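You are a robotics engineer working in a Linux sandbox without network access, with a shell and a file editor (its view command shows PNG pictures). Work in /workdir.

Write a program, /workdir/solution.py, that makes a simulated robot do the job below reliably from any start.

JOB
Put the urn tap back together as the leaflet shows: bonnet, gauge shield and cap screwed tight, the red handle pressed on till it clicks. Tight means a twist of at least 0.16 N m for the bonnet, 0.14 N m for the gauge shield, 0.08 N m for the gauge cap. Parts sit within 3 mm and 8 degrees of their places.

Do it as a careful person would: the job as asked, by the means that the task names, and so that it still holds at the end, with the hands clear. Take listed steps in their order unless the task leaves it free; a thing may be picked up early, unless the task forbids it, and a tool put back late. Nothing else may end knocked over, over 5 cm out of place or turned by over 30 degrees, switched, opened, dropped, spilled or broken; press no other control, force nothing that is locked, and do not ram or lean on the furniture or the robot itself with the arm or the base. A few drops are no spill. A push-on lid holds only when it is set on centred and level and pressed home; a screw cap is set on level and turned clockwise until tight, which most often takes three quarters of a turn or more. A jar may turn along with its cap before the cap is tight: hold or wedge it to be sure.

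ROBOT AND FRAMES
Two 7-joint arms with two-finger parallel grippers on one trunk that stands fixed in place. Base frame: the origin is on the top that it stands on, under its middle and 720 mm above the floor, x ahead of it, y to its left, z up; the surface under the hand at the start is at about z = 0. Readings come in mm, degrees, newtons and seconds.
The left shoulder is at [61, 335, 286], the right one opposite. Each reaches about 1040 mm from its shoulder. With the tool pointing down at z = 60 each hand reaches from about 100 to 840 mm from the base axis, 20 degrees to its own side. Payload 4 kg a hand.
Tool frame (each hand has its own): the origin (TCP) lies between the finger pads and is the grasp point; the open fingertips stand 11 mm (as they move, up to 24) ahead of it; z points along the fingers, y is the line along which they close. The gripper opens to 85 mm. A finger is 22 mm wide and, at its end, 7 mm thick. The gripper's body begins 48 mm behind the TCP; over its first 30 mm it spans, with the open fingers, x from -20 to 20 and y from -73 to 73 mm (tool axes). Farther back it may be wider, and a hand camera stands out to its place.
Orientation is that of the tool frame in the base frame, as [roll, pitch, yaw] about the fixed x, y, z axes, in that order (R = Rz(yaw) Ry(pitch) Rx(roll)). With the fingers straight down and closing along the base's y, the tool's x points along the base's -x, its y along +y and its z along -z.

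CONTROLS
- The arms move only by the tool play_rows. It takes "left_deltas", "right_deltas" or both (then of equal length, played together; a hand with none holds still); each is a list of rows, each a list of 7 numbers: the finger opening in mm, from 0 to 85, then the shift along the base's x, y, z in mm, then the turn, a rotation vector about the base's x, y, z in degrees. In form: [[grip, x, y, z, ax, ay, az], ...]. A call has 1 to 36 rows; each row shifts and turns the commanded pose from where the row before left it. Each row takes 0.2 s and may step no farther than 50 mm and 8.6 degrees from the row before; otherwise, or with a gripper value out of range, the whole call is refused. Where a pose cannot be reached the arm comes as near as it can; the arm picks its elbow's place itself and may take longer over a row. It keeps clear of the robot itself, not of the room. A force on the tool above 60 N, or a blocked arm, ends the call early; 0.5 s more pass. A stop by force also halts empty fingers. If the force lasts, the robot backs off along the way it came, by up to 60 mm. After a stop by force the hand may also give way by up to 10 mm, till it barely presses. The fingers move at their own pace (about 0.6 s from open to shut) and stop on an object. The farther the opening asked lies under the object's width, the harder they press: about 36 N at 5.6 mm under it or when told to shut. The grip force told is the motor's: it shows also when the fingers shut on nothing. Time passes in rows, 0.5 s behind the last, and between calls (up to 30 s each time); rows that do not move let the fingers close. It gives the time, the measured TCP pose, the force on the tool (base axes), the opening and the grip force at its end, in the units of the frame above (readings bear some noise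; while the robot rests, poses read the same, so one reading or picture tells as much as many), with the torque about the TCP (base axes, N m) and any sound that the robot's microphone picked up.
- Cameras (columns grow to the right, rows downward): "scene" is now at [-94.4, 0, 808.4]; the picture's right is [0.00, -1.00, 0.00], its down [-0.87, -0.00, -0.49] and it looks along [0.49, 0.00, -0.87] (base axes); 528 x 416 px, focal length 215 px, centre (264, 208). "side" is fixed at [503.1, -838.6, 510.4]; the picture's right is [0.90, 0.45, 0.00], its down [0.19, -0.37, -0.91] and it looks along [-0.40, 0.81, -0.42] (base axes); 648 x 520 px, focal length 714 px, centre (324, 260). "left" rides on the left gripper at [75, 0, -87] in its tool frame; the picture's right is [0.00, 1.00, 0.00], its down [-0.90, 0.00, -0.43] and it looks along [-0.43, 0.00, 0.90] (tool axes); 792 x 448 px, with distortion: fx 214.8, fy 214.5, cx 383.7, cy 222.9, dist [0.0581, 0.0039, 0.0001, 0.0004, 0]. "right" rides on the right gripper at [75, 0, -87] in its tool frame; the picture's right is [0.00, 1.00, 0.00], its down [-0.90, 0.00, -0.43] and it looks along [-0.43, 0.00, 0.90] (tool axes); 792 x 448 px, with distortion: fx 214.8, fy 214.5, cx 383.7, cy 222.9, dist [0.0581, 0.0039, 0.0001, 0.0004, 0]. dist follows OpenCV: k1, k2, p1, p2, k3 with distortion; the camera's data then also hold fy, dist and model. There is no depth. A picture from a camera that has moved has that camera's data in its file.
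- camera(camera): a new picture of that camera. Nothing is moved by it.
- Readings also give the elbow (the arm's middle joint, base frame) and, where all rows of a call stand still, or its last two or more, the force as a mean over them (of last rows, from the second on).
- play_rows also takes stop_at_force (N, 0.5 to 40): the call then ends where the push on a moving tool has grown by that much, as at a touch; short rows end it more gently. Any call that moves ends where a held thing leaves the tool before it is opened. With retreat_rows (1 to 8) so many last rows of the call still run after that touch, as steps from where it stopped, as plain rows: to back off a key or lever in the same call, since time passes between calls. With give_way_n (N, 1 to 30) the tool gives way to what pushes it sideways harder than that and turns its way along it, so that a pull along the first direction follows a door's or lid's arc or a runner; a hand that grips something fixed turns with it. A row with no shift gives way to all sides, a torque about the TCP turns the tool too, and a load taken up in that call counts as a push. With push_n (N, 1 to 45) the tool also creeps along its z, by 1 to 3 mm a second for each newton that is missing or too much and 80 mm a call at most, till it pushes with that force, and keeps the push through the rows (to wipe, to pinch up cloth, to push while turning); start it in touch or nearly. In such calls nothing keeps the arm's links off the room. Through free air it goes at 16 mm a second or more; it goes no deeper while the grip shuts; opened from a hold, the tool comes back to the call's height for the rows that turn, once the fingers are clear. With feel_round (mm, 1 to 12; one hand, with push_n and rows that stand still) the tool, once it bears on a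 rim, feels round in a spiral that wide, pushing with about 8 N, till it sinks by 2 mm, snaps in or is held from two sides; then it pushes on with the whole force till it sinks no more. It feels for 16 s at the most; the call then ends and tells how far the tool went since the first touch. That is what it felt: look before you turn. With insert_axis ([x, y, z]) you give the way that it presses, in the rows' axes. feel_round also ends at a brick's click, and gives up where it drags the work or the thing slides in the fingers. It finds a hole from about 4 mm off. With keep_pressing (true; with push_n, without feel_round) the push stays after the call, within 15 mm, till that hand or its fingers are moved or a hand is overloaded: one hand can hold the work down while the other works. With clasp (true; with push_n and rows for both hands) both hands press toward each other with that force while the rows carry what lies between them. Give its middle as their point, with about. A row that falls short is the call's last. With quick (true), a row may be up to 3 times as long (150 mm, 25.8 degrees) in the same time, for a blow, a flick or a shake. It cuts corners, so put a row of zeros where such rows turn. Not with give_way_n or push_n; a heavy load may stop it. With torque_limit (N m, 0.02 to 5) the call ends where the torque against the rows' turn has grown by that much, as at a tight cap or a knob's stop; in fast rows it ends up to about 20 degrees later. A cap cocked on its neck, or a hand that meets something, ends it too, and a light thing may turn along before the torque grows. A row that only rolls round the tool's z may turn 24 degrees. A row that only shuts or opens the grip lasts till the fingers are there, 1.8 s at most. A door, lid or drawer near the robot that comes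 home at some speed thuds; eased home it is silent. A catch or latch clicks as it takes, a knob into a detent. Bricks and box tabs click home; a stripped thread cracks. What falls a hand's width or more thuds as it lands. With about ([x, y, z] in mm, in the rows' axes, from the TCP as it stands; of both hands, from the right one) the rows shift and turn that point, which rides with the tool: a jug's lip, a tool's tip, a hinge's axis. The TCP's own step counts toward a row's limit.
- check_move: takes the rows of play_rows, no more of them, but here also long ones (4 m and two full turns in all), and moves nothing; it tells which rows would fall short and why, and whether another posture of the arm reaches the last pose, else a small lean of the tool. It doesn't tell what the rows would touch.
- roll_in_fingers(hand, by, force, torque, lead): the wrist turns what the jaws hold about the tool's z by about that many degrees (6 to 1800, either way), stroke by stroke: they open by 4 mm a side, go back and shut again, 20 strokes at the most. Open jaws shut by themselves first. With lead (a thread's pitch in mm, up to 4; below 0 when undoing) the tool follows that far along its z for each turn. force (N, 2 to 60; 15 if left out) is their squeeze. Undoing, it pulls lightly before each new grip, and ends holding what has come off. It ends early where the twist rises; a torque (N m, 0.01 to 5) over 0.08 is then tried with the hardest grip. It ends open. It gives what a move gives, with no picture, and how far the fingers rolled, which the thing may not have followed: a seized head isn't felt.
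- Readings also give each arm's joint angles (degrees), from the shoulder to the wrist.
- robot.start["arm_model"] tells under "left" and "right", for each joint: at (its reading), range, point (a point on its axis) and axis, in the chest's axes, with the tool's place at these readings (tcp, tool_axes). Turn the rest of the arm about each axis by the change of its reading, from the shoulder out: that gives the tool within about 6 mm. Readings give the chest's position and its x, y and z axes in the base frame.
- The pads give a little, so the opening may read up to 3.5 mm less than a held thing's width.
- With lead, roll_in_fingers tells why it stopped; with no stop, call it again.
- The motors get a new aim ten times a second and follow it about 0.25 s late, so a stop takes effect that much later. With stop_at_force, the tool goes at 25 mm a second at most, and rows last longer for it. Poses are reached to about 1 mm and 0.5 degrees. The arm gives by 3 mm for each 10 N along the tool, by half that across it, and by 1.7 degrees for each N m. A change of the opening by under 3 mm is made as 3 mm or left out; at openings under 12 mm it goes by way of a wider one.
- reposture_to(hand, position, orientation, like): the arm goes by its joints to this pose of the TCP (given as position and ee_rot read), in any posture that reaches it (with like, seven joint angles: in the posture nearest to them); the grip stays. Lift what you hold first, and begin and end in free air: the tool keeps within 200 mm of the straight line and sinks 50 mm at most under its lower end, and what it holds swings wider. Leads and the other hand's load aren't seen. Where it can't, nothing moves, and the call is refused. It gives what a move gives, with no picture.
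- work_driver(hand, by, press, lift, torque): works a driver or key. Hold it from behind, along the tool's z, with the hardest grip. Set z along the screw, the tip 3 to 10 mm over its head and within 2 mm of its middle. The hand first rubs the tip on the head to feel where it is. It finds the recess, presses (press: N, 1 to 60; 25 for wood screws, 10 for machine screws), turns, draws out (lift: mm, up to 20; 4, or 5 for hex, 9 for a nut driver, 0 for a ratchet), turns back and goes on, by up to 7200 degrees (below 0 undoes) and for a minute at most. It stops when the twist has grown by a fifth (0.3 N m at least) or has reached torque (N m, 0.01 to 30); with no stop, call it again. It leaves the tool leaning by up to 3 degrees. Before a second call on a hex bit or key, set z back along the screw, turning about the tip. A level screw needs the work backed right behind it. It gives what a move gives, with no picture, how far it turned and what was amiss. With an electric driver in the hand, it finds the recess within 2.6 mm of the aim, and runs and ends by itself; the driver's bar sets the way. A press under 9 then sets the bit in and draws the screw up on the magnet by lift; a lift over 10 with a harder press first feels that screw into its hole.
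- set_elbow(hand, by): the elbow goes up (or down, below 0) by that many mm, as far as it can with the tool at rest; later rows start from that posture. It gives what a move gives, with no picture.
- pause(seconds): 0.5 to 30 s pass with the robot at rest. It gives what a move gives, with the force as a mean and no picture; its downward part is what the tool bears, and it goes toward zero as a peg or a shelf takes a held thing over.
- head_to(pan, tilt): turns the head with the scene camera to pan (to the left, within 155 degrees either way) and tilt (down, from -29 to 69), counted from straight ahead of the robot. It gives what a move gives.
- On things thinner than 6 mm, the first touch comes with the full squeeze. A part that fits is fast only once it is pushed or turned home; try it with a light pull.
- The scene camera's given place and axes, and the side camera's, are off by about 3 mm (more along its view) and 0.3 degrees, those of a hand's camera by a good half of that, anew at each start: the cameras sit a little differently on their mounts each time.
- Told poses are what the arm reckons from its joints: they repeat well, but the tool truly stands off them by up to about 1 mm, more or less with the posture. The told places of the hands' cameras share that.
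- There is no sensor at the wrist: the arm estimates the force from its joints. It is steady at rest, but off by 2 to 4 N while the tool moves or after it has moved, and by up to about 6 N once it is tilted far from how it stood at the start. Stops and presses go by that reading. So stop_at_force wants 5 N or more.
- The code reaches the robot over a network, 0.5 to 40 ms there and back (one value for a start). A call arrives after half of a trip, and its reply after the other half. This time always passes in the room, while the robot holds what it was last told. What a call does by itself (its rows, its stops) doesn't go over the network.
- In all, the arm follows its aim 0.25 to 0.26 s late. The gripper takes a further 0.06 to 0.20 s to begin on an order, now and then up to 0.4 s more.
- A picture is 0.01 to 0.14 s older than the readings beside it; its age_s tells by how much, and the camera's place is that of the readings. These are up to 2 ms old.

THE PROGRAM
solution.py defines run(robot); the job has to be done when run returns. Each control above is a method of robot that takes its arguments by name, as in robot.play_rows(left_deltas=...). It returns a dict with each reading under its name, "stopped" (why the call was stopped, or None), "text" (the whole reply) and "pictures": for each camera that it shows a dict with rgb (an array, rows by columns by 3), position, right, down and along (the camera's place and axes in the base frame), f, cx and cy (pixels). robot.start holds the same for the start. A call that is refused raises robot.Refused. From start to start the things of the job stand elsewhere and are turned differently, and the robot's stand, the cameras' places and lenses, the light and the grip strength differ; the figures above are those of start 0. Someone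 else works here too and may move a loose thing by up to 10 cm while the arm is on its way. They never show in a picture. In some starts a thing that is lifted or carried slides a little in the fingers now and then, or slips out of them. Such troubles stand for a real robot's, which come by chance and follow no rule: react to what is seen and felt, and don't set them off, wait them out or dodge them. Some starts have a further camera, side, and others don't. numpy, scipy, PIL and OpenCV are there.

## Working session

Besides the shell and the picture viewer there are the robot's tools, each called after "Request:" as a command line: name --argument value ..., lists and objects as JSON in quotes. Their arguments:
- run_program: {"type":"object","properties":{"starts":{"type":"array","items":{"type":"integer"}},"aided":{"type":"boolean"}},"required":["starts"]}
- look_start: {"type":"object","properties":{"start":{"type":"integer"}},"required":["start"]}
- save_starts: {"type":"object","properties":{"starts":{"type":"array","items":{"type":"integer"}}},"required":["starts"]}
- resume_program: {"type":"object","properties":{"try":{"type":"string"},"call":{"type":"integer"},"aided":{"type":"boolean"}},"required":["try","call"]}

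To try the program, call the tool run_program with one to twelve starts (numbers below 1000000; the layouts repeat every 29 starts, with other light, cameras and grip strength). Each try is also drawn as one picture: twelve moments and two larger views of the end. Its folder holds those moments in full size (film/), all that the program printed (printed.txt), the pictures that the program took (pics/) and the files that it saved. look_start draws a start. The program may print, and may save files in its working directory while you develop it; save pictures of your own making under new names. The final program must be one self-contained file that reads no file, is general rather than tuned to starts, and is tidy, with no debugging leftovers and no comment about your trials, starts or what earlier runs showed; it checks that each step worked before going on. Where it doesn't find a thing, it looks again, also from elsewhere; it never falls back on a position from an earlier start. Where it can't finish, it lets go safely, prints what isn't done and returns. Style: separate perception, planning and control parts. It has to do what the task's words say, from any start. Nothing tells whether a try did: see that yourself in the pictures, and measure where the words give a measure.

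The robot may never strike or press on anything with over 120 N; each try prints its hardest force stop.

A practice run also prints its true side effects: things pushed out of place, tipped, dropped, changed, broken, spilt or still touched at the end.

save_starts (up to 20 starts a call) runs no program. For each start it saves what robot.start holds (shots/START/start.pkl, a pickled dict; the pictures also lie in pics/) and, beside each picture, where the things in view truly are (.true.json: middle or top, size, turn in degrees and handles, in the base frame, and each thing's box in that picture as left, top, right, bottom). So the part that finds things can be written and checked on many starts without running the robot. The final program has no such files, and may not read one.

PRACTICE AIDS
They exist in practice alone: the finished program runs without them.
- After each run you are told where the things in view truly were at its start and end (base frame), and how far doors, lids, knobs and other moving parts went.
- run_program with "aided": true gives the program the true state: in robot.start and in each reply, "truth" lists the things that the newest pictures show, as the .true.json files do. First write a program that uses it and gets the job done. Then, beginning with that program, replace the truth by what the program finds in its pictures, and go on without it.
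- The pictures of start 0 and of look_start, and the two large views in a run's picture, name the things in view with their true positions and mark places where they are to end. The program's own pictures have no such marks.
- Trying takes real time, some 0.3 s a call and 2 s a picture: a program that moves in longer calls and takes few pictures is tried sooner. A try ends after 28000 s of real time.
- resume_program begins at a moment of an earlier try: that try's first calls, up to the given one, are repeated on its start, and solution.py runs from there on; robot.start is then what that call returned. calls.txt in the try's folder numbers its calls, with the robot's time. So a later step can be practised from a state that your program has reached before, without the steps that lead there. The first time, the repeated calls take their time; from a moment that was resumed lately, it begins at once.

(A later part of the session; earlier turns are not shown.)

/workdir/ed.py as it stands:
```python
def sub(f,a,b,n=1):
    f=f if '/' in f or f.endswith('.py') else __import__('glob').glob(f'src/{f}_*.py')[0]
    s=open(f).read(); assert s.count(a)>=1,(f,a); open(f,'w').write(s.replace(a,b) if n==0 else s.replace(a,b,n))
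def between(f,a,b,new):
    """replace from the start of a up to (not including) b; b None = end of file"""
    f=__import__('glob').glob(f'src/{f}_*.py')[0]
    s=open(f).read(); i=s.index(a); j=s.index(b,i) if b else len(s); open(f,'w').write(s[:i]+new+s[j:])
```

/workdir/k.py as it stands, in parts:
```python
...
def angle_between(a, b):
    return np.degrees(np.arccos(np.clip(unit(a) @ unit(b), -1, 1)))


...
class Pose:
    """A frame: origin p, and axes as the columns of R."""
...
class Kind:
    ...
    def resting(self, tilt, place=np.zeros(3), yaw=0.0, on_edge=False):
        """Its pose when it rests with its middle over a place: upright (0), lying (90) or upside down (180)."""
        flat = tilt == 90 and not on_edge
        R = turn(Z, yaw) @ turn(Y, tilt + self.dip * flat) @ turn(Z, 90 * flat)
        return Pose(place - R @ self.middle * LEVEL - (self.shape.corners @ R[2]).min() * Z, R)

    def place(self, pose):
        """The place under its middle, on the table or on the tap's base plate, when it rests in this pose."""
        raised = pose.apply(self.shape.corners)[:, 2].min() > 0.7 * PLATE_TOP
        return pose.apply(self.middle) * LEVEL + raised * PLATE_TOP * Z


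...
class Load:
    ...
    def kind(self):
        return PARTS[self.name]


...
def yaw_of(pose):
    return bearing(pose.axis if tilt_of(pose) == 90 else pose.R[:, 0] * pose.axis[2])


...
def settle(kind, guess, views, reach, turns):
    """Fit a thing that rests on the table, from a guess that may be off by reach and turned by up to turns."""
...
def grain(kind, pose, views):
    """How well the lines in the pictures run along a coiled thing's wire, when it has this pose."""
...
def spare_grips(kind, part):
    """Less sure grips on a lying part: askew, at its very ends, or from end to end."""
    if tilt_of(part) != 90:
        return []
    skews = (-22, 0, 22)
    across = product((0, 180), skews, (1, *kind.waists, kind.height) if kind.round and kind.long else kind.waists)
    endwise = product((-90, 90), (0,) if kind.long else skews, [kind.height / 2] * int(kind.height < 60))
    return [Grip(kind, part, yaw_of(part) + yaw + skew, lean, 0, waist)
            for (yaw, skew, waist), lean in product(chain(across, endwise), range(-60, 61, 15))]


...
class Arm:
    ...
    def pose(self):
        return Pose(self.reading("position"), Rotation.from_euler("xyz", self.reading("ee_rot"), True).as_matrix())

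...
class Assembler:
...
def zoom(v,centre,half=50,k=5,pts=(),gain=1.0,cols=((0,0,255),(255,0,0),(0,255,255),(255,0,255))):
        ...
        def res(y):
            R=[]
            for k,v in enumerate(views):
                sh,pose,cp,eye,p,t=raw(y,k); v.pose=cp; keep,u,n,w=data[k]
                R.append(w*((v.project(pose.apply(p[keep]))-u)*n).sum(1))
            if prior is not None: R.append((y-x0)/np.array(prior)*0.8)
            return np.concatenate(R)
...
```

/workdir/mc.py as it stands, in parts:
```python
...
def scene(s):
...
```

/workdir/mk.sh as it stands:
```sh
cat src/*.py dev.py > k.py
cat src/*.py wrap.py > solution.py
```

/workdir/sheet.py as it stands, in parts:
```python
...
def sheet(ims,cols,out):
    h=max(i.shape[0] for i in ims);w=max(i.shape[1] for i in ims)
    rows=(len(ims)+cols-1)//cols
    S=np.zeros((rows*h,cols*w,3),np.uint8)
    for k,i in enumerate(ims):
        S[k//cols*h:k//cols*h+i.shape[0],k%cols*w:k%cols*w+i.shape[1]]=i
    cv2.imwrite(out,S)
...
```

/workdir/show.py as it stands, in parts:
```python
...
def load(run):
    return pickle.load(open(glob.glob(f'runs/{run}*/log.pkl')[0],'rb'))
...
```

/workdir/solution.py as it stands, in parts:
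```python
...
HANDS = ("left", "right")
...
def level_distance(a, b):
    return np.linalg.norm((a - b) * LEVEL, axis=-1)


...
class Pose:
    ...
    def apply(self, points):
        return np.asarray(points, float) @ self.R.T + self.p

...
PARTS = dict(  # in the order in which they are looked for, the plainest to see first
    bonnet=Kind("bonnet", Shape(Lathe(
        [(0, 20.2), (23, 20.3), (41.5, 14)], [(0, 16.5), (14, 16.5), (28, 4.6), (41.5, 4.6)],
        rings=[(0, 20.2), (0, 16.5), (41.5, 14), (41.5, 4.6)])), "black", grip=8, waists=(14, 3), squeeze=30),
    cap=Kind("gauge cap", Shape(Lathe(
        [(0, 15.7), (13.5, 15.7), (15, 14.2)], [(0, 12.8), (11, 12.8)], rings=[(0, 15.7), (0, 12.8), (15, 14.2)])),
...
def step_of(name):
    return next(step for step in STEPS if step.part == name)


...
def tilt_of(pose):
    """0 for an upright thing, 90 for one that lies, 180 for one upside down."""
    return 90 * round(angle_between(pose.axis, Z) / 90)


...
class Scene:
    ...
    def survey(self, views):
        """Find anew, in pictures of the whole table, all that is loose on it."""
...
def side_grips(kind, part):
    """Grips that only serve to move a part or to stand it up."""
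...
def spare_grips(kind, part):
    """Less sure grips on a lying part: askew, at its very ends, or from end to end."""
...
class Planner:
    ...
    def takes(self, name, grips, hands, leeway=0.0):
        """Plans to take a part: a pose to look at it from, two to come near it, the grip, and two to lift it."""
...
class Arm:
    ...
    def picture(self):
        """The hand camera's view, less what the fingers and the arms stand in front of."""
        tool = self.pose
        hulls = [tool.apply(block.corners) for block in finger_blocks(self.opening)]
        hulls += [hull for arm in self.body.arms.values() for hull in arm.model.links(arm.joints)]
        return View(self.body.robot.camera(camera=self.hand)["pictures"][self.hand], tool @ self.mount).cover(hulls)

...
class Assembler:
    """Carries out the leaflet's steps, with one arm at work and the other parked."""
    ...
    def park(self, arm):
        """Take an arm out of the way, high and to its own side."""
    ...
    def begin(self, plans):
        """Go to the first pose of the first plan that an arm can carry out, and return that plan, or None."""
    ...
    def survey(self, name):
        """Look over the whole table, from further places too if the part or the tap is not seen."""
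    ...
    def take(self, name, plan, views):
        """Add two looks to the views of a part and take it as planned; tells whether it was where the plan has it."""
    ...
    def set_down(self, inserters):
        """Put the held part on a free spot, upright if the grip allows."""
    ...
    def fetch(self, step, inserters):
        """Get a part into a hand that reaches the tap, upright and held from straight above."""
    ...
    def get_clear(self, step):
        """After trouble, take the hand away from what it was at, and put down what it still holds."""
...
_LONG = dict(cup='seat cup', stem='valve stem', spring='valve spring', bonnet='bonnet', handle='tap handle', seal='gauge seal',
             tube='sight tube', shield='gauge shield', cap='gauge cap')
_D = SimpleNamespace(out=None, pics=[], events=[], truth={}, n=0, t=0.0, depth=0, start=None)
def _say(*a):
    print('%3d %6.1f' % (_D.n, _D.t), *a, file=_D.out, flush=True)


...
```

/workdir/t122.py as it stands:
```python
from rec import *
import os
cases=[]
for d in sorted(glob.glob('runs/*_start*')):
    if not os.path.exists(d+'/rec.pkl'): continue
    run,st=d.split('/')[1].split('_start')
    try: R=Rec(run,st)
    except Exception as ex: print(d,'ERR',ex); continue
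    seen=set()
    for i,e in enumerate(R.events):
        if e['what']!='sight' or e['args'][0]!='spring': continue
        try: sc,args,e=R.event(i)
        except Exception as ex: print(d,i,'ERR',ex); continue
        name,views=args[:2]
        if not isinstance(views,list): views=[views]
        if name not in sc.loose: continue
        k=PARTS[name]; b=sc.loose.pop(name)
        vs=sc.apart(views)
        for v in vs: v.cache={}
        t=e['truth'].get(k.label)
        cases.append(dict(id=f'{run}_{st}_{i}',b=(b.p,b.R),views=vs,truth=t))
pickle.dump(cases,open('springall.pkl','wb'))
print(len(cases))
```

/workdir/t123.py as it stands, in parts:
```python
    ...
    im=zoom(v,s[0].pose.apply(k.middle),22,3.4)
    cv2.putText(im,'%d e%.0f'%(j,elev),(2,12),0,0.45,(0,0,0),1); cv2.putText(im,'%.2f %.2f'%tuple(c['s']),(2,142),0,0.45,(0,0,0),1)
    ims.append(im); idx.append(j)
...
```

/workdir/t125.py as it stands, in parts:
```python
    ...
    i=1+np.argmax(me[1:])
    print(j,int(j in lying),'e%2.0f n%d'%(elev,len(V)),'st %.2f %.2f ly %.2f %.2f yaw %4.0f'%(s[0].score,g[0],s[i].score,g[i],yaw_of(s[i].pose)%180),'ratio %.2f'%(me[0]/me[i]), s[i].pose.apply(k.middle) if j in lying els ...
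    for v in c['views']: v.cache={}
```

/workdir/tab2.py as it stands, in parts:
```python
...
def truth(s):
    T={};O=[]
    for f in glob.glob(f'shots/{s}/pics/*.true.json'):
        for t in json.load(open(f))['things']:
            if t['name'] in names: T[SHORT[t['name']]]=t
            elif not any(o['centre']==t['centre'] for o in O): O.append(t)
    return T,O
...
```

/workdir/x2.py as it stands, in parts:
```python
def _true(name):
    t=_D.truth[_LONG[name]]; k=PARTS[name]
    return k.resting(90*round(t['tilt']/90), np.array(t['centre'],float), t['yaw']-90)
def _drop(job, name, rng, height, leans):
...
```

```bash
cd /workdir && sed -n '1,/arm.let_go(55)/p' x2.py | sed 's/np.array(t\[.centre.\],float)/np.array(t["centre"],float)*LEVEL/' > x4.py && cat >> x4.py <<'E'
def _run(robot):
    job=Assembler(robot); rng=np.random.default_rng(int(abs(robot.start['left_position'][0])*10))
    for arm in job.arms.values(): job.park(arm)
    job.survey('tube')
    for n in ('cup','spring','seal','handle','stem','bonnet'):
        k=PARTS[n]; res=[]
        try:
            if tilt_of(job.scene.loose[n])!=90:
                job.fetch(step_of(n),list(HANDS)); _drop(job,n,rng,rng.uniform(50,70),(85,70,55))
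                job.survey(n)
        except Trouble as e:
            print('setup',n,e)
            with suppress(Trouble): job.get_clear(step_of(n))
            continue
        if tilt_of(_true(n))!=90: print(n,'not lying'); continue
        for cat in ('end','endskew','skew','tip'):
            lean=rng.choice([0,15,30,45,60])
            f=dict(end=lambda g:g.slant>80,endskew=lambda g:45<g.slant<80,skew=lambda g:10<g.slant<45,tip=lambda g:g.slant<10 and g.waist not in k.waists)[cat]
            views=[]
            try:
                for _ in range(5):
                    if n not in job.scene.loose: views.clear(); job.survey(n)
                    G=[g for g in spare_grips(k,job.scene.loose[n]) if f(g) and abs(g.lean)==lean] if tilt_of(job.scene.loose[n])==90 else side_grips(k,job.scene.loose[n])
                    plan=job.begin(job.planner.takes(n,G,HANDS))
                    if not plan: break
                    _say('>> CAT',n,cat,lean)
                    if job.take(n,plan,views):
                        w=job.arm.opening; job.set_down(list(HANDS)); job.arm.picture()
                        t=_D.truth[_LONG[n]]
                        res.append('%s%d ok(%d) w%.0f off%.0f t%d'%(cat,lean,_,w,level_distance(np.array(t['centre'],float),job.scene.loose[n].apply(k.middle)),t['tilt'])); break
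                else: res.append(cat+' unsteady')
            except Trouble as e:
                res.append('%s%d %s'%(cat,lean,str(e)[:30]))
                with suppress(Trouble): job.get_clear(step_of(n))
        print(n,res)
E
sh mk.sh && cat x4.py >> solution.py
```

```text
(no output)
```

Request:
run_program --starts '[1,2,12,14]' --aided true

```text
start 1: the program ran to its end; ended at 896 s after 532 calls; force stops 0; side effects: none; picture: runs/058_start1/film.png
truly, at the start (base frame, mm): seat cup middle [139.0, -278.0, 11.0], turned 48.0 degrees; valve stem middle [287.0, 371.0, 26.0], turned -9.0 degrees; valve spring middle [188.0, -254.0, 8.0], turned -48.0 degrees; gauge seal middle [108.0, -183.0, 4.0], turned -5.0 degrees; sight tube middle [269.0, 217.0, 54.0], turned -83.0 degrees; bonnet middle [168.0, 145.0, 21.0], turned 90.0 degrees; tap handle middle [143.0, 291.0, 9.0], turned -16.0 degrees; gauge shield middle [66.0, 89.0, 14.0], turned 133.0 degrees; gauge cap middle [291.0, -220.0, 8.0], turned 3.0 degrees; spacer bush middle [336.0, -332.0, 8.0], turned -91.0 degrees; leaflet middle [452.0, 6.0, 133.0], turned -93.0 degrees; wash jet middle [267.0, -339.0, 17.0], turned -91.0 degrees; wash jet middle [267.0, -383.0, 17.0], turned -91.0 degrees; wash jet middle [222.0, -339.0, 17.0], turned -91.0 degrees; thrust washer middle [335.0, -397.0, 3.0], turned -91.0 degrees; wash jet middle [222.0, -383.0, 17.0], turned -91.0 degrees
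truly, at the end (base frame, mm): seat cup middle [290.0, -141.0, 10.0], turned -170.0 degrees; valve stem middle [351.0, 311.0, 7.0], turned -18.0 degrees; valve spring middle [174.0, -144.0, 8.0], turned 71.0 degrees; gauge seal middle [243.0, -84.0, 7.0], turned 56.0 degrees; sight tube middle [269.0, 217.0, 54.0], turned -83.0 degrees; bonnet middle [52.0, 192.0, 21.0], turned -120.0 degrees; tap handle middle [143.0, 291.0, 9.0], turned -16.0 degrees; gauge shield middle [66.0, 89.0, 14.0], turned 133.0 degrees; gauge cap middle [291.0, -220.0, 8.0], turned 3.0 degrees; draining block middle [266.0, 242.0, 9.0], turned -83.0 degrees; folded blue t-shirt middle [160.0, 613.0, 31.0], turned -89.0 degrees; folded blue t-shirt middle [161.0, 604.0, 10.0], turned -92.0 degrees; leaflet middle [452.0, 6.0, 133.0], turned -93.0 degrees
cup ['end0 ok(2) w20 off1 t90']
spring ['skew30 ok(2) w15 off6 t90']
seal []
handle []
stem ['skew0 ok(0) w8 off1 t97']
bonnet ['end0 ok(0) w41 off23 t90', 'skew15 ok(2) w46 off3 t90']
calls 532 t 896.0 cpu 161

start 2: the program ran to its end; ended at 1068 s after 608 calls; force stops 0; side effects: none; picture: runs/058_start2/film.png
truly, at the start (base frame, mm): seat cup middle [215.0, -286.0, 11.0], turned -13.0 degrees; valve stem middle [50.0, 244.0, 26.0], turned 76.0 degrees; valve spring middle [46.0, -108.0, 8.0], turned 123.0 degrees; gauge seal middle [229.0, -237.0, 4.0], turned 96.0 degrees; sight tube middle [199.0, 159.0, 54.0], turned -61.0 degrees; bonnet middle [96.0, -35.0, 21.0], turned 92.0 degrees; tap handle middle [137.0, 74.0, 9.0], turned 117.0 degrees; gauge shield middle [263.0, 309.0, 14.0], turned -37.0 degrees; gauge cap middle [120.0, -195.0, 8.0], turned 96.0 degrees; leaflet middle [454.0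, -76.0, 133.0], turned -92.0 degrees; thrust washer middle [335.0, -468.0, 3.0], turned -91.0 degrees; wash jet middle [267.0, -454.0, 17.0], turned -91.0 degrees; spacer bush middle [336.0, -403.0, 8.0], turned -91.0 degrees; wash jet middle [268.0, -410.0, 17.0], turned -91.0 degrees; leaflet middle [506.0, -710.0, 133.0], turned -91.0 degrees; wash jet middle [222.0, -453.0, 17.0], turned -91.0 degrees
truly, at the end (base frame, mm): seat cup middle [309.0, 127.0, 11.0], turned -49.0 degrees; valve stem middle [351.0, 187.0, 7.0], turned 18.0 degrees; valve spring middle [496.0, 141.0, 8.0], turned 107.0 degrees; gauge seal middle [290.0, -201.0, 7.0], turned -110.0 degrees; sight tube middle [199.0, 159.0, 54.0], turned -61.0 degrees; bonnet middle [62.0, -28.0, 20.0], turned 133.0 degrees; tap handle middle [383.0, 281.0, 9.0], turned -70.0 degrees; gauge shield middle [263.0, 309.0, 14.0], turned -37.0 degrees; gauge cap middle [120.0, -195.0, 8.0], turned 96.0 degrees; draining block middle [187.0, 181.0, 9.0], turned -61.0 degrees; leaflet middle [454.0, -76.0, 133.0], turned -92.0 degrees; folded blue t-shirt middle [160.0, 542.0, 31.0], turned -89.0 degrees; wash jet middle [178.0, -409.0, 17.0], turned -91.0 degrees; wash jet middle [223.0, -409.0, 17.0], turned -91.0 degrees; folded blue t-shirt middle [161.0, 534.0, 10.0], turned -92.0 degrees; jet block middle [222.0, -431.0, 8.0], turned -91.0 degrees
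cup not lying
spring ['skew60 the fingers did not close on i']
seal ['end15 ok(0) w7 off1 t90', 'skew30 ok(0) w14 off1 t90']
handle ['end30 ok(0) w51 off1 t99', 'skew30 ok(0) w20 off3 t99']
stem ['end0 ok(0) w53 off1 t97', 'skew0 ok(0) w8 off1 t97', 'tip60 the fingers did not close on i']
bonnet []
calls 608 t 1067.8 cpu 170

start 12: the program ran to its end; ended at 972 s after 612 calls; force stops 0; side effects: none; picture: runs/058_start12/film.png
truly, at the start (base frame, mm): seat cup middle [138.0, -130.0, 11.0], turned -77.0 degrees; valve stem middle [356.0, 450.0, 26.0], turned -38.0 degrees; valve spring middle [287.0, -160.0, 8.0], turned 149.0 degrees; gauge seal middle [218.0, 185.0, 4.0], turned -39.0 degrees; sight tube middle [250.0, 269.0, 54.0], turned -75.0 degrees; bonnet middle [109.0, 4.0, 21.0], turned -168.0 degrees; tap handle middle [160.0, 375.0, 9.0], turned 63.0 degrees; gauge shield middle [380.0, 340.0, 14.0], turned -60.0 degrees; gauge cap middle [315.0, -198.0, 8.0], turned 146.0 degrees; leaflet middle [477.0, 22.0, 133.0], turned -89.0 degrees; draining block middle [243.0, 293.0, 9.0], turned -75.0 degrees; spacer bush middle [371.0, -297.0, 8.0], turned -91.0 degrees; wash jet middle [303.0, -304.0, 17.0], turned -91.0 degrees; wash jet middle [258.0, -303.0, 17.0], turned -91.0 degrees; wash jet middle [302.0, -348.0, 17.0], turned -91.0 degrees; thrust washer middle [370.0, -362.0, 3.0], turned -91.0 degrees
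truly, at the end (base frame, mm): seat cup middle [167.0, -77.0, 10.0], turned -140.0 degrees; valve stem middle [483.0, 295.0, 7.0], turned 127.0 degrees; valve spring middle [172.0, -109.0, 8.0], turned -87.0 degrees; gauge seal middle [214.0, 65.0, 4.0], turned 127.0 degrees; sight tube middle [250.0, 269.0, 54.0], turned -75.0 degrees; bonnet middle [140.0, 189.0, 21.0], turned -43.0 degrees; tap handle middle [291.0, 189.0, 25.0], turned -69.0 degrees; gauge shield middle [380.0, 340.0, 14.0], turned -60.0 degrees; gauge cap middle [315.0, -198.0, 8.0], turned 146.0 degrees; draining block middle [243.0, 293.0, 9.0], turned -75.0 degrees; folded blue t-shirt middle [195.0, 648.0, 31.0], turned -89.0 degrees; folded blue t-shirt middle [196.0, 640.0, 10.0], turned -92.0 degrees; leaflet middle [477.0, 22.0, 133.0], turned -89.0 degrees
cup ['endskew0 ok(0) w20 off2 t90', 'skew15 ok(2) w17 off4 t90']
spring ['end unsteady']
seal not lying
handle ['skew45 ok(0) w20 off0 t0', 'tip30 ok(0) w20 off1 t0']
stem ['end15 ok(0) w53 off3 t97', 'tip45 the fingers did not close on i']
bonnet ['endskew30 ok(0) w41 off10 t90', 'skew45 ok(1) w41 off5 t0', 'tip45 ok(1) w40 off1 t0']
calls 612 t 972.1 cpu 198

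start 14: the program ran to its end; ended at 1004 s after 580 calls; force stops 0; side effects: none; picture: runs/058_start14/film.png
truly, at the start (base frame, mm): seat cup middle [181.0, -235.0, 11.0], turned 41.0 degrees; valve stem middle [437.0, 236.0, 26.0], turned 137.0 degrees; valve spring middle [213.0, -293.0, 8.0], turned 91.0 degrees; gauge seal middle [288.0, -327.0, 4.0], turned 72.0 degrees; sight tube middle [290.0, 125.0, 54.0], turned -79.0 degrees; bonnet middle [246.0, 276.0, 21.0], turned -94.0 degrees; tap handle middle [111.0, -56.0, 9.0], turned 151.0 degrees; gauge shield middle [97.0, 89.0, 14.0], turned -171.0 degrees; gauge cap middle [144.0, -289.0, 8.0], turned -53.0 degrees; leaflet middle [445.0, -82.0, 133.0], turned -97.0 degrees; thrust washer middle [335.0, -468.0, 3.0], turned -91.0 degrees; spacer bush middle [335.0, -403.0, 8.0], turned -91.0 degrees; wash jet middle [267.0, -454.0, 17.0], turned -91.0 degrees; leaflet middle [505.0, -710.0, 133.0], turned -91.0 degrees; wash jet middle [267.0, -410.0, 17.0], turned -91.0 degrees; wash jet middle [222.0, -453.0, 17.0], turned -91.0 degrees
truly, at the end (base frame, mm): seat cup middle [110.0, -200.0, 10.0], turned 74.0 degrees; valve stem middle [382.0, 281.0, 26.0], turned 174.0 degrees; valve spring middle [199.0, 100.0, 8.0], turned -117.0 degrees; gauge seal middle [130.0, -134.0, 4.0], turned 144.0 degrees; sight tube middle [290.0, 125.0, 54.0], turned -79.0 degrees; bonnet middle [246.0, 276.0, 21.0], turned -94.0 degrees; tap handle middle [51.0, 158.0, 9.0], turned -126.0 degrees; gauge shield middle [97.0, 89.0, 14.0], turned -171.0 degrees; gauge cap middle [144.0, -289.0, 8.0], turned -53.0 degrees; draining block middle [285.0, 150.0, 9.0], turned -79.0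 degrees; folded blue t-shirt middle [161.0, 534.0, 10.0], turned -92.0 degrees; folded blue t-shirt middle [160.0, 542.0, 31.0], turned -89.0 degrees; leaflet middle [445.0, -82.0, 133.0], turned -97.0 degrees
cup ['end0 ok(2) w19 off1 t90', 'skew60 ok(1) w18 off1 t180', 'tip0 ok(1) w18 off0 t90']
spring ['end45 ok(0) w15 off1 t180', 'endskew30 ok(0) w15 off1 t180', 'skew30 ok(0) w15 off1 t180', 'tip15 ok(0) w15 off1 t180']
setup seal a pose is out of reach
handle ['skew0 ok(0) w20 off2 t99']
stem ['end0 ok(1) w53 off4 t97', 'skew15 ok(1) w8 off2 t97', 'tip60 ok(0) w16 off2 t0']
setup bonnet the fingers met something on their way to it
calls 580 t 1003.6 cpu 152
```

```bash
cd /workdir && for s in 2 12; do grep -B9 "TROUBLE in take the fingers did not" runs/058_start$s/trace.txt | cut -c1-170 | grep -v PIC; echo; done; grep -B7 -A2 "out of reach\|TEXT" runs/058_start14/trace.txt | cut -c1-330 | head -30;  grep -B7 "TROUBLE in take the fingers met" runs/058_start14/trace.txt | cut -c1-230; grep "SIGHT .*spring" runs/058_start{1,2,12}/trace.txt | cut -c1-150
```

```text
159  293.4 E7 SIGHT 0.4s spring [452.7 293.7   7.1] tilt 90 yaw 59 TRUE [453.0, 293.0, 8.0] tilt 90 (n159)
160  295.6 l play (6, array([-13.3, -44.6, -27.8]))  -> [464.2 352.7  46. ] F [-1.6  0.   0.6] w 30.8 0.0 q [-56, 73, -42, 86, -6, 69, 129]   
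161  295.6 E8 SIGHT 1.0s spring [452.6 293.5   7.1] tilt 90 yaw 59 TRUE [453.0, 293.0, 8.0] tilt 90 (n161)
162  297.4 l play (1, array([-0.2, -0.1, -0.1]))  -> [464.3 353.   46.1] F [-1.5 -0.1  0.6] w 30.8 0.1 q [-56, 73, -42, 86, -6, 69, 129]   
163  301.2 l play (16, array([ -6.3, -38.5, -22.5])) {'stop_at_force': 6.0} -> [458.3 314.4  23.5] F [-0.8  1.1  1. ] w 30.8 0.0 q [-54, 75, -42, 91, -6, 61, 129]   
164  302.5 l play (1, array([0., 0., 0.]))  -> [458.3 314.4  23.5] F [-0.8  1.4  0.9] w 7.6 0.1 q [-54, 75, -42, 91, -6, 61, 129]   
165  303.8 l play (4, array([0., 0., 0.]))  -> [458.3 314.4  23.5] F [-0.8  1.4  0.9] w 7.6 0.0 q [-54, 75, -42, 91, -6, 61, 129]   
165  303.8 !! TROUBLE in take the fingers did not close on it
--
511  904.6 E44 SIGHT 0.1s stem [351.1 190.9   6.6] tilt 97 yaw 72 TRUE [351.0, 190.0, 7.0] tilt 97 (n511)
512  906.5 l play (6, array([-13.5, -44.4, -27.7]))  -> [376.7 267.6  45.7] F [-1.3  0.3  0.3] w 19.6 0.0 q [-58, 76, -53, 105, 7, 56, 119]   
513  906.5 E45 SIGHT 0.4s stem [351.3 190.6   6.4] tilt 97 yaw 72 TRUE [351.0, 190.0, 7.0] tilt 97 (n513)
514  907.7 l play (1, array([-0.6,  0. , -0.2]))  -> [376.6 267.8  45.8] F [-1.3  0.8  0.1] w 19.6 0.0 q [-59, 76, -53, 105, 7, 55, 119]   
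515  911.4 l play (16, array([-11.8, -37.2, -22.5])) {'stop_at_force': 6.0} -> [363.7 230.   23.1] F [-2.3 -0.4  0.9] w 19.6 0.0 q [-56, 78, -52, 109, 8, 47, 118]   
516  912.5 l play (1, array([0., 0., 0.]))  -> [363.9 230.4  23.3] F [-1.4 -0.1  1. ] w 0.0 32.0 q [-56, 78, -52, 109, 8, 47, 118]   
517  913.8 l play (4, array([0., 0., 0.]))  -> [364.  230.5  23.3] F [-1.4 -0.1  0.9] w 0.0 32.1 q [-56, 78, -52, 109, 8, 47, 118]   
517  913.8 !! TROUBLE in take the fingers did not close on it

437  707.9 E43 SIGHT 0.1s stem [501.8 310.1   6.7] tilt 97 yaw 91 TRUE [502.0, 312.0, 7.0] tilt 97 (n437)
438  709.8 l play (6, array([  0.9, -38.8, -38.9]))  -> [501.1 377.9  58.9] F [0.2 1.5 1.3] w 22.5 0.1 q [-45, 56, -22, 92, -24, 60, -45]   
439  709.8 E44 SIGHT 0.4s stem [501.6 310.9   7.1] tilt 97 yaw 91 TRUE [502.0, 312.0, 7.0] tilt 97 (n439)
440  711.0 l play (1, array([-0.1,  0.8,  0.4]))  -> [501.1 378.9  58.8] F [-1.3  1.3  0.8] w 22.5 0.0 q [-45, 56, -22, 92, -24, 60, -45]   
441  714.7 l play (16, array([  0.4, -31.8, -31.9])) {'stop_at_force': 6.0} -> [500.8 346.5  27. ] F [-0.2  1.9  0.7] w 22.5 0.2 q [-42, 59, -23, 95, -26, 53, -44]   
442  715.8 l play (1, array([0., 0., 0.]))  -> [501.8 346.8  26.9] F [0.  1.1 1.4] w 0.0 25.5 q [-42, 59, -23, 95, -26, 53, -44]   
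443  717.1 l play (4, array([0., 0., 0.]))  -> [501.9 346.9  27. ] F [0.  1.1 1.3] w 0.0 25.8 q [-42, 59, -23, 95, -26, 53, -44]   
443  717.1 !! TROUBLE in take the fingers did not close on it

370  636.6 l play (1, array([ 0.1, -0.1, -0.5]))  -> [ 288.7 -326.4   73.5] F [-1.6  0.3 -0.6] w 26.9 0.2 q [61, 72, -42, 34, 39, 82, 22]   
371  640.1 l play (15, array([  0.,   0., -45.])) {'stop_at_force': 6.0} -> [ 288.4 -326.4   27.7] F [-1.   0.6  0.8] w 26.9 0.1 q [61, 75, -40, 36, 40, 78, 21]   
372  642.0 l play (1, array([0., 0., 0.]))  -> [ 288.3 -326.4   27.6] F [-1.   0.7  0.9] w 12.0 21.2 q [61, 75, -40, 36, 40, 78, 21]   
373  643.3 l play (4, array([0., 0., 0.]))  -> [ 288.3 -326.4   27.6] F [-1.1  0.7  0.8] w 12.0 20.9 q [61, 75, -40, 36, 40, 78, 21]   
374  644.0 l play (1, array([0., 0., 4.]))  -> [ 288.3 -326.3   32.7] F [-0.2 -0.3  1.3] w 12.0 21.5 q [61, 74, -40, 36, 40, 78, 21]   
375  645.3 l play (4, array([ 0.,  0., 45.]))  -> [ 288.6 -326.4   77. ] F [ 0.7  0.4 -0.7] w 12.0 20.8 q [61, 72, -43, 33, 40, 83, 22]   
377  649.8 l play (11, array([ -6.5,  18.8, 150. ]))  -> [ 282.4 -307.4  227.2] F [ 0.9  1.  -0.5] w 12.0 21.1 q [64, 63, -42, 22, 37, 100, 26]   
378  655.9 TEXT head pan, tilt: [0.4, 61.3]
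378  655.9 l play (19, array([-161. ,  178.8,    0. ]))  -> [ 123.4 -131.1  227.3] F [ 1.2 -0.6  0. ] w 12.0 20.7 q [94, 54, -38, 91, 72, 112, -151]   
378  655.9 >> set_down 
574  996.1 PIC 107 right
574  996.1 E65 SIGHT 0.3s bonnet [246.2 275.6  20.9] tilt 0 yaw 0 TRUE [246.0, 276.0, 21.0] tilt 0 (n574)
575  998.4 r play (7, array([ 19.9,  72.3, -15.2]))  -> [246.3 275.8  76. ] F [ 0.9 -2.4 -0.6] w 54.4 0.1 q [57, 62, -41, 58, 38, 71, -18]   
576  998.4 PIC 108 right
576  998.4 E66 SIGHT 0.9s bonnet [246.3 275.7  20.3] tilt 0 yaw 0 TRUE [246.0, 276.0, 21.0] tilt 0 (n576)
577 1000.1 r play (1, array([ 0.1,  0.1, -0.7]))  -> [246.3 275.5  74.9] F [ 2.2 -3.  -0.3] w 54.4 0.0 q [57, 63, -41, 58, 38, 71, -18]   
578 1001.7 r play (15, array([  0.,   0., -45.])) {'stop_at_force': 6.0} -> [246.2 275.7  63.1] F [0.1 0.6 0.4] w 54.4 0.1 q [57, 63, -40, 58, 38, 70, -19] stopped in row 6 (right hand): the force on the tool changed by as much as
578 1001.7 !! TROUBLE in take the fingers met something on their way to it
runs/058_start1/trace.txt:162  285.2 E14 SIGHT 0.3s spring [ 187.8 -253.4    8.3] tilt 0 yaw 0 TRUE [188.0, -254.0, 8.0] tilt 0 (n162)
runs/058_start1/trace.txt:164  287.5 E15 SIGHT 0.9s spring [ 188.  -253.4    8.6] tilt 0 yaw 0 TRUE [188.0, -254.0, 8.0] tilt 0 (n164)
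runs/058_start1/trace.txt:219  392.3 E17 SIGHT 0.3s spring [ 131.4 -141.5    8. ] tilt 0 yaw 0 TRUE [133.0, -141.0, 8.0] tilt 90 (n219)
runs/058_start1/trace.txt:221  394.4 E18 SIGHT 1.0s spring [ 134.8 -144.7    7.1] tilt 90 yaw -8 TRUE [133.0, -141.0, 8.0] tilt 90 (n221)
runs/058_start1/trace.txt:230  421.1 E19 SIGHT 0.4s spring [ 132.3 -140.8    6.9] tilt 90 yaw 1 TRUE [133.0, -141.0, 8.0] tilt 90 (n230)
runs/058_start1/trace.txt:233  422.9 E20 SIGHT 1.0s spring [ 132.2 -141.7    7.1] tilt 90 yaw -6 TRUE [133.0, -141.0, 8.0] tilt 90 (n233)
runs/058_start1/trace.txt:236  425.1 E21 SIGHT 1.4s spring [ 131.8 -142.2    7. ] tilt 90 yaw -7 TRUE [133.0, -141.0, 8.0] tilt 90 (n236)
runs/058_start1/trace.txt:238  428.2 E22 SIGHT 1.4s spring [ 131.6 -142.4    7. ] tilt 90 yaw -10 TRUE [133.0, -141.0, 8.0] tilt 90 (n238)
runs/058_start2/trace.txt:102  188.0 E4 SIGHT 0.3s spring [  45.5 -108.4    8.1] tilt 0 yaw -0 TRUE [46.0, -108.0, 8.0] tilt 0 (n102)
runs/058_start2/trace.txt:104  191.1 E5 SIGHT 1.0s spring [  45.6 -108.3    8.6] tilt 0 yaw -0 TRUE [46.0, -108.0, 8.0] tilt 0 (n104)
runs/058_start2/trace.txt:159  293.4 E7 SIGHT 0.4s spring [452.7 293.7   7.1] tilt 90 yaw 59 TRUE [453.0, 293.0, 8.0] tilt 90 (n159)
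runs/058_start2/trace.txt:161  295.6 E8 SIGHT 1.0s spring [452.6 293.5   7.1] tilt 90 yaw 59 TRUE [453.0, 293.0, 8.0] tilt 90 (n161)
runs/058_start12/trace.txt:161  261.8 E15 SIGHT 0.3s spring [ 286.4 -158.6    8.1] tilt 0 yaw -0 TRUE [287.0, -160.0, 8.0] tilt 0 (n161)
runs/058_start12/trace.txt:163  264.0 E16 SIGHT 1.0s spring [ 286.4 -158.7    7.8] tilt 0 yaw -0 TRUE [287.0, -160.0, 8.0] tilt 0 (n163)
runs/058_start12/trace.txt:216  364.7 E18 SIGHT 0.3s spring [ 172.9 -110.1    8. ] tilt 0 yaw 0 TRUE [172.0, -109.0, 8.0] tilt 90 (n216)
runs/058_start12/trace.txt:218  366.8 E19 SIGHT 1.0s spring [ 167.  -104.9    7.1] tilt 90 yaw 160 TRUE [172.0, -109.0, 8.0] tilt 90 (n218)
runs/058_start12/trace.txt:222  371.1 E20 SIGHT 0.6s spring [ 170.7 -110.8    8. ] tilt 0 yaw 160 TRUE [172.0, -109.0, 8.0] tilt 90 (n222)
runs/058_start12/trace.txt:226  377.8 E21 SIGHT 0.9s spring [ 171.9 -105.     7.3] tilt 90 yaw 178 TRUE [172.0, -109.0, 8.0] tilt 90 (n226)
runs/058_start12/trace.txt:230  380.9 E22 SIGHT 0.6s spring [ 175.4 -108.9    8. ] tilt 0 yaw 178 TRUE [172.0, -109.0, 8.0] tilt 90 (n230)
runs/058_start12/trace.txt:234  386.8 E23 SIGHT 0.7s spring [ 170.4 -106.6    7.1] tilt 90 yaw -89 TRUE [172.0, -109.0, 8.0] tilt 90 (n234)
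runs/058_start12/trace.txt:237  388.6 E24 SIGHT 0.3s spring [ 171.5 -108.4    7.1] tilt 90 yaw 7 TRUE [172.0, -109.0, 8.0] tilt 90 (n237)
```

```bash
cd /workdir && python - <<'E'
from ed import *
sub('i','(1, *kind.waists, kind.height) if','(7, *kind.waists, kind.height - 8) if')
E
sh mk.sh; cat runs/05[17]_*/printed.txt | cut -d: -f2 | grep -v calls | sort | uniq -c | sort -rn | head -20; python t122.py; cat > t127.py <<'E'
from rec import *
cases=pickle.load(open('springall.pkl','rb')); k=PARTS['spring']
ims=[]
for j,c in enumerate(cases):
    if not c['id'].startswith('058') or c['truth']['tilt']!=90: continue
    b=Pose(*c['b']); V=c['views']; v=V[-1]; t=c['truth']
    elev=angle_between(v.pose.p-b.p,Z)
    s=[settle(k,k.resting(0,k.place(b),0),V,10,90)]+[settle(k,k.resting(90,k.place(b),yaw_of(b)+y),V,10,22) for y in (0,45,90,135)]
    print(j,c['id'],'e%2.0f n%d'%(elev,len(V)),'true',(t['yaw']-90)%180,' | '.join('%3.0f %.2f %.2f %.2f'%(yaw_of(m.pose)%180,m.score,m.colour,grain(k,m.pose,V)) for m in s))
    im=zoom(v,np.array(t['centre'],float),22,6.5); cv2.putText(im,'%d e%.0f'%(j,elev),(2,12),0,0.45,(0,0,0),1); ims.append(im)
sheet(ims,5,'v/a.png')
E
python t127.py
```

```text
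     16  it has slipped out of the fingers
     16  it could not be got into a good grip
     13  it is not to be seen
     12  no hand can get at it
      2  it has slid in the fingers
      2  it does not sit in its place
      1  valve stem, valve spring, bonnet, tap handle, gauge seal, sight tube, gauge shield, gauge cap
      1  there is no place to put it down
      1  the fingers did not close on it
      1  tap handle, gauge seal, sight tube, gauge shield, gauge cap
      1  it does not go in
      1  gauge seal, sight tube, gauge shield, gauge cap
236
207 058_1_17 e20 n1 true 178.0   0 0.45 0.70 0.68 | 172 0.70 0.58 0.54 |  69 0.38 0.45 0.63 |  80 0.38 0.48 0.63 | 165 0.47 0.62 0.41
208 058_1_18 e27 n2 true 178.0 180 0.36 0.59 0.44 | 172 0.53 0.57 0.60 |  66 0.35 0.56 0.57 |  83 0.46 0.57 0.62 | 161 0.46 0.61 0.53
209 058_1_19 e50 n1 true 178.0   0 0.39 0.58 0.67 |   1 0.59 0.63 0.71 |  14 0.46 0.52 0.72 | 103 0.52 0.40 0.39 | 150 0.39 0.42 0.68
210 058_1_20 e50 n2 true 178.0 180 0.43 0.54 0.63 | 175 0.57 0.64 0.68 |  25 0.43 0.47 0.70 | 102 0.46 0.41 0.48 | 162 0.45 0.54 0.68
211 058_1_21 e50 n3 true 178.0 180 0.41 0.56 0.64 | 174 0.54 0.65 0.69 |  16 0.41 0.52 0.74 | 102 0.48 0.42 0.49 | 153 0.39 0.45 0.67
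212 058_1_22 e56 n4 true 178.0 180 0.38 0.55 0.64 | 171 0.52 0.68 0.69 |  16 0.42 0.57 0.58 | 105 0.39 0.43 0.39 | 143 0.36 0.47 0.66
215 058_12_18 e20 n1 true 3.0   0 0.54 0.60 0.71 |  14 0.65 0.63 0.49 |  14 0.65 0.63 0.49 |  89 0.64 0.62 0.67 | 113 0.39 0.59 0.48
216 058_12_19 e27 n2 true 3.0 180 0.37 0.55 0.55 |  14 0.57 0.67 0.55 |  16 0.50 0.67 0.55 |  89 0.48 0.59 0.56 | 160 0.52 0.73 0.60
217 058_12_20 e 7 n3 true 3.0   0 0.49 0.65 0.62 |   8 0.63 0.66 0.60 |  10 0.65 0.67 0.60 |  87 0.44 0.57 0.54 |  93 0.41 0.42 0.51
218 058_12_21 e20 n2 true 3.0 180 0.49 0.66 0.64 | 178 0.60 0.65 0.60 |  16 0.55 0.61 0.53 |  55 0.36 0.43 0.60 |  99 0.45 0.57 0.58
219 058_12_22 e 8 n3 true 3.0 180 0.48 0.65 0.61 |  16 0.44 0.53 0.54 |  16 0.44 0.53 0.53 |  86 0.42 0.25 0.56 | 110 0.34 0.34 0.55
220 058_12_23 e20 n2 true 3.0   0 0.49 0.59 0.66 |   6 0.46 0.64 0.50 |  21 0.48 0.62 0.47 |  88 0.45 0.60 0.65 | 111 0.36 0.64 0.59
221 058_12_24 e22 n1 true 3.0 180 0.53 0.56 0.51 |  86 0.51 0.53 0.58 | 152 0.42 0.63 0.56 |   7 0.57 0.62 0.60 |  20 0.52 0.60 0.53
234 058_2_7 e41 n1 true 58.0   0 0.34 0.59 0.56 |  59 0.58 0.67 0.58 |  76 0.45 0.66 0.55 | 154 0.42 0.53 0.64 |  18 0.49 0.48 0.64
235 058_2_8 e36 n2 true 58.0 180 0.32 0.55 0.60 |  56 0.51 0.66 0.64 |  79 0.34 0.55 0.65 | 154 0.36 0.55 0.57 |  40 0.39 0.60 0.64
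```

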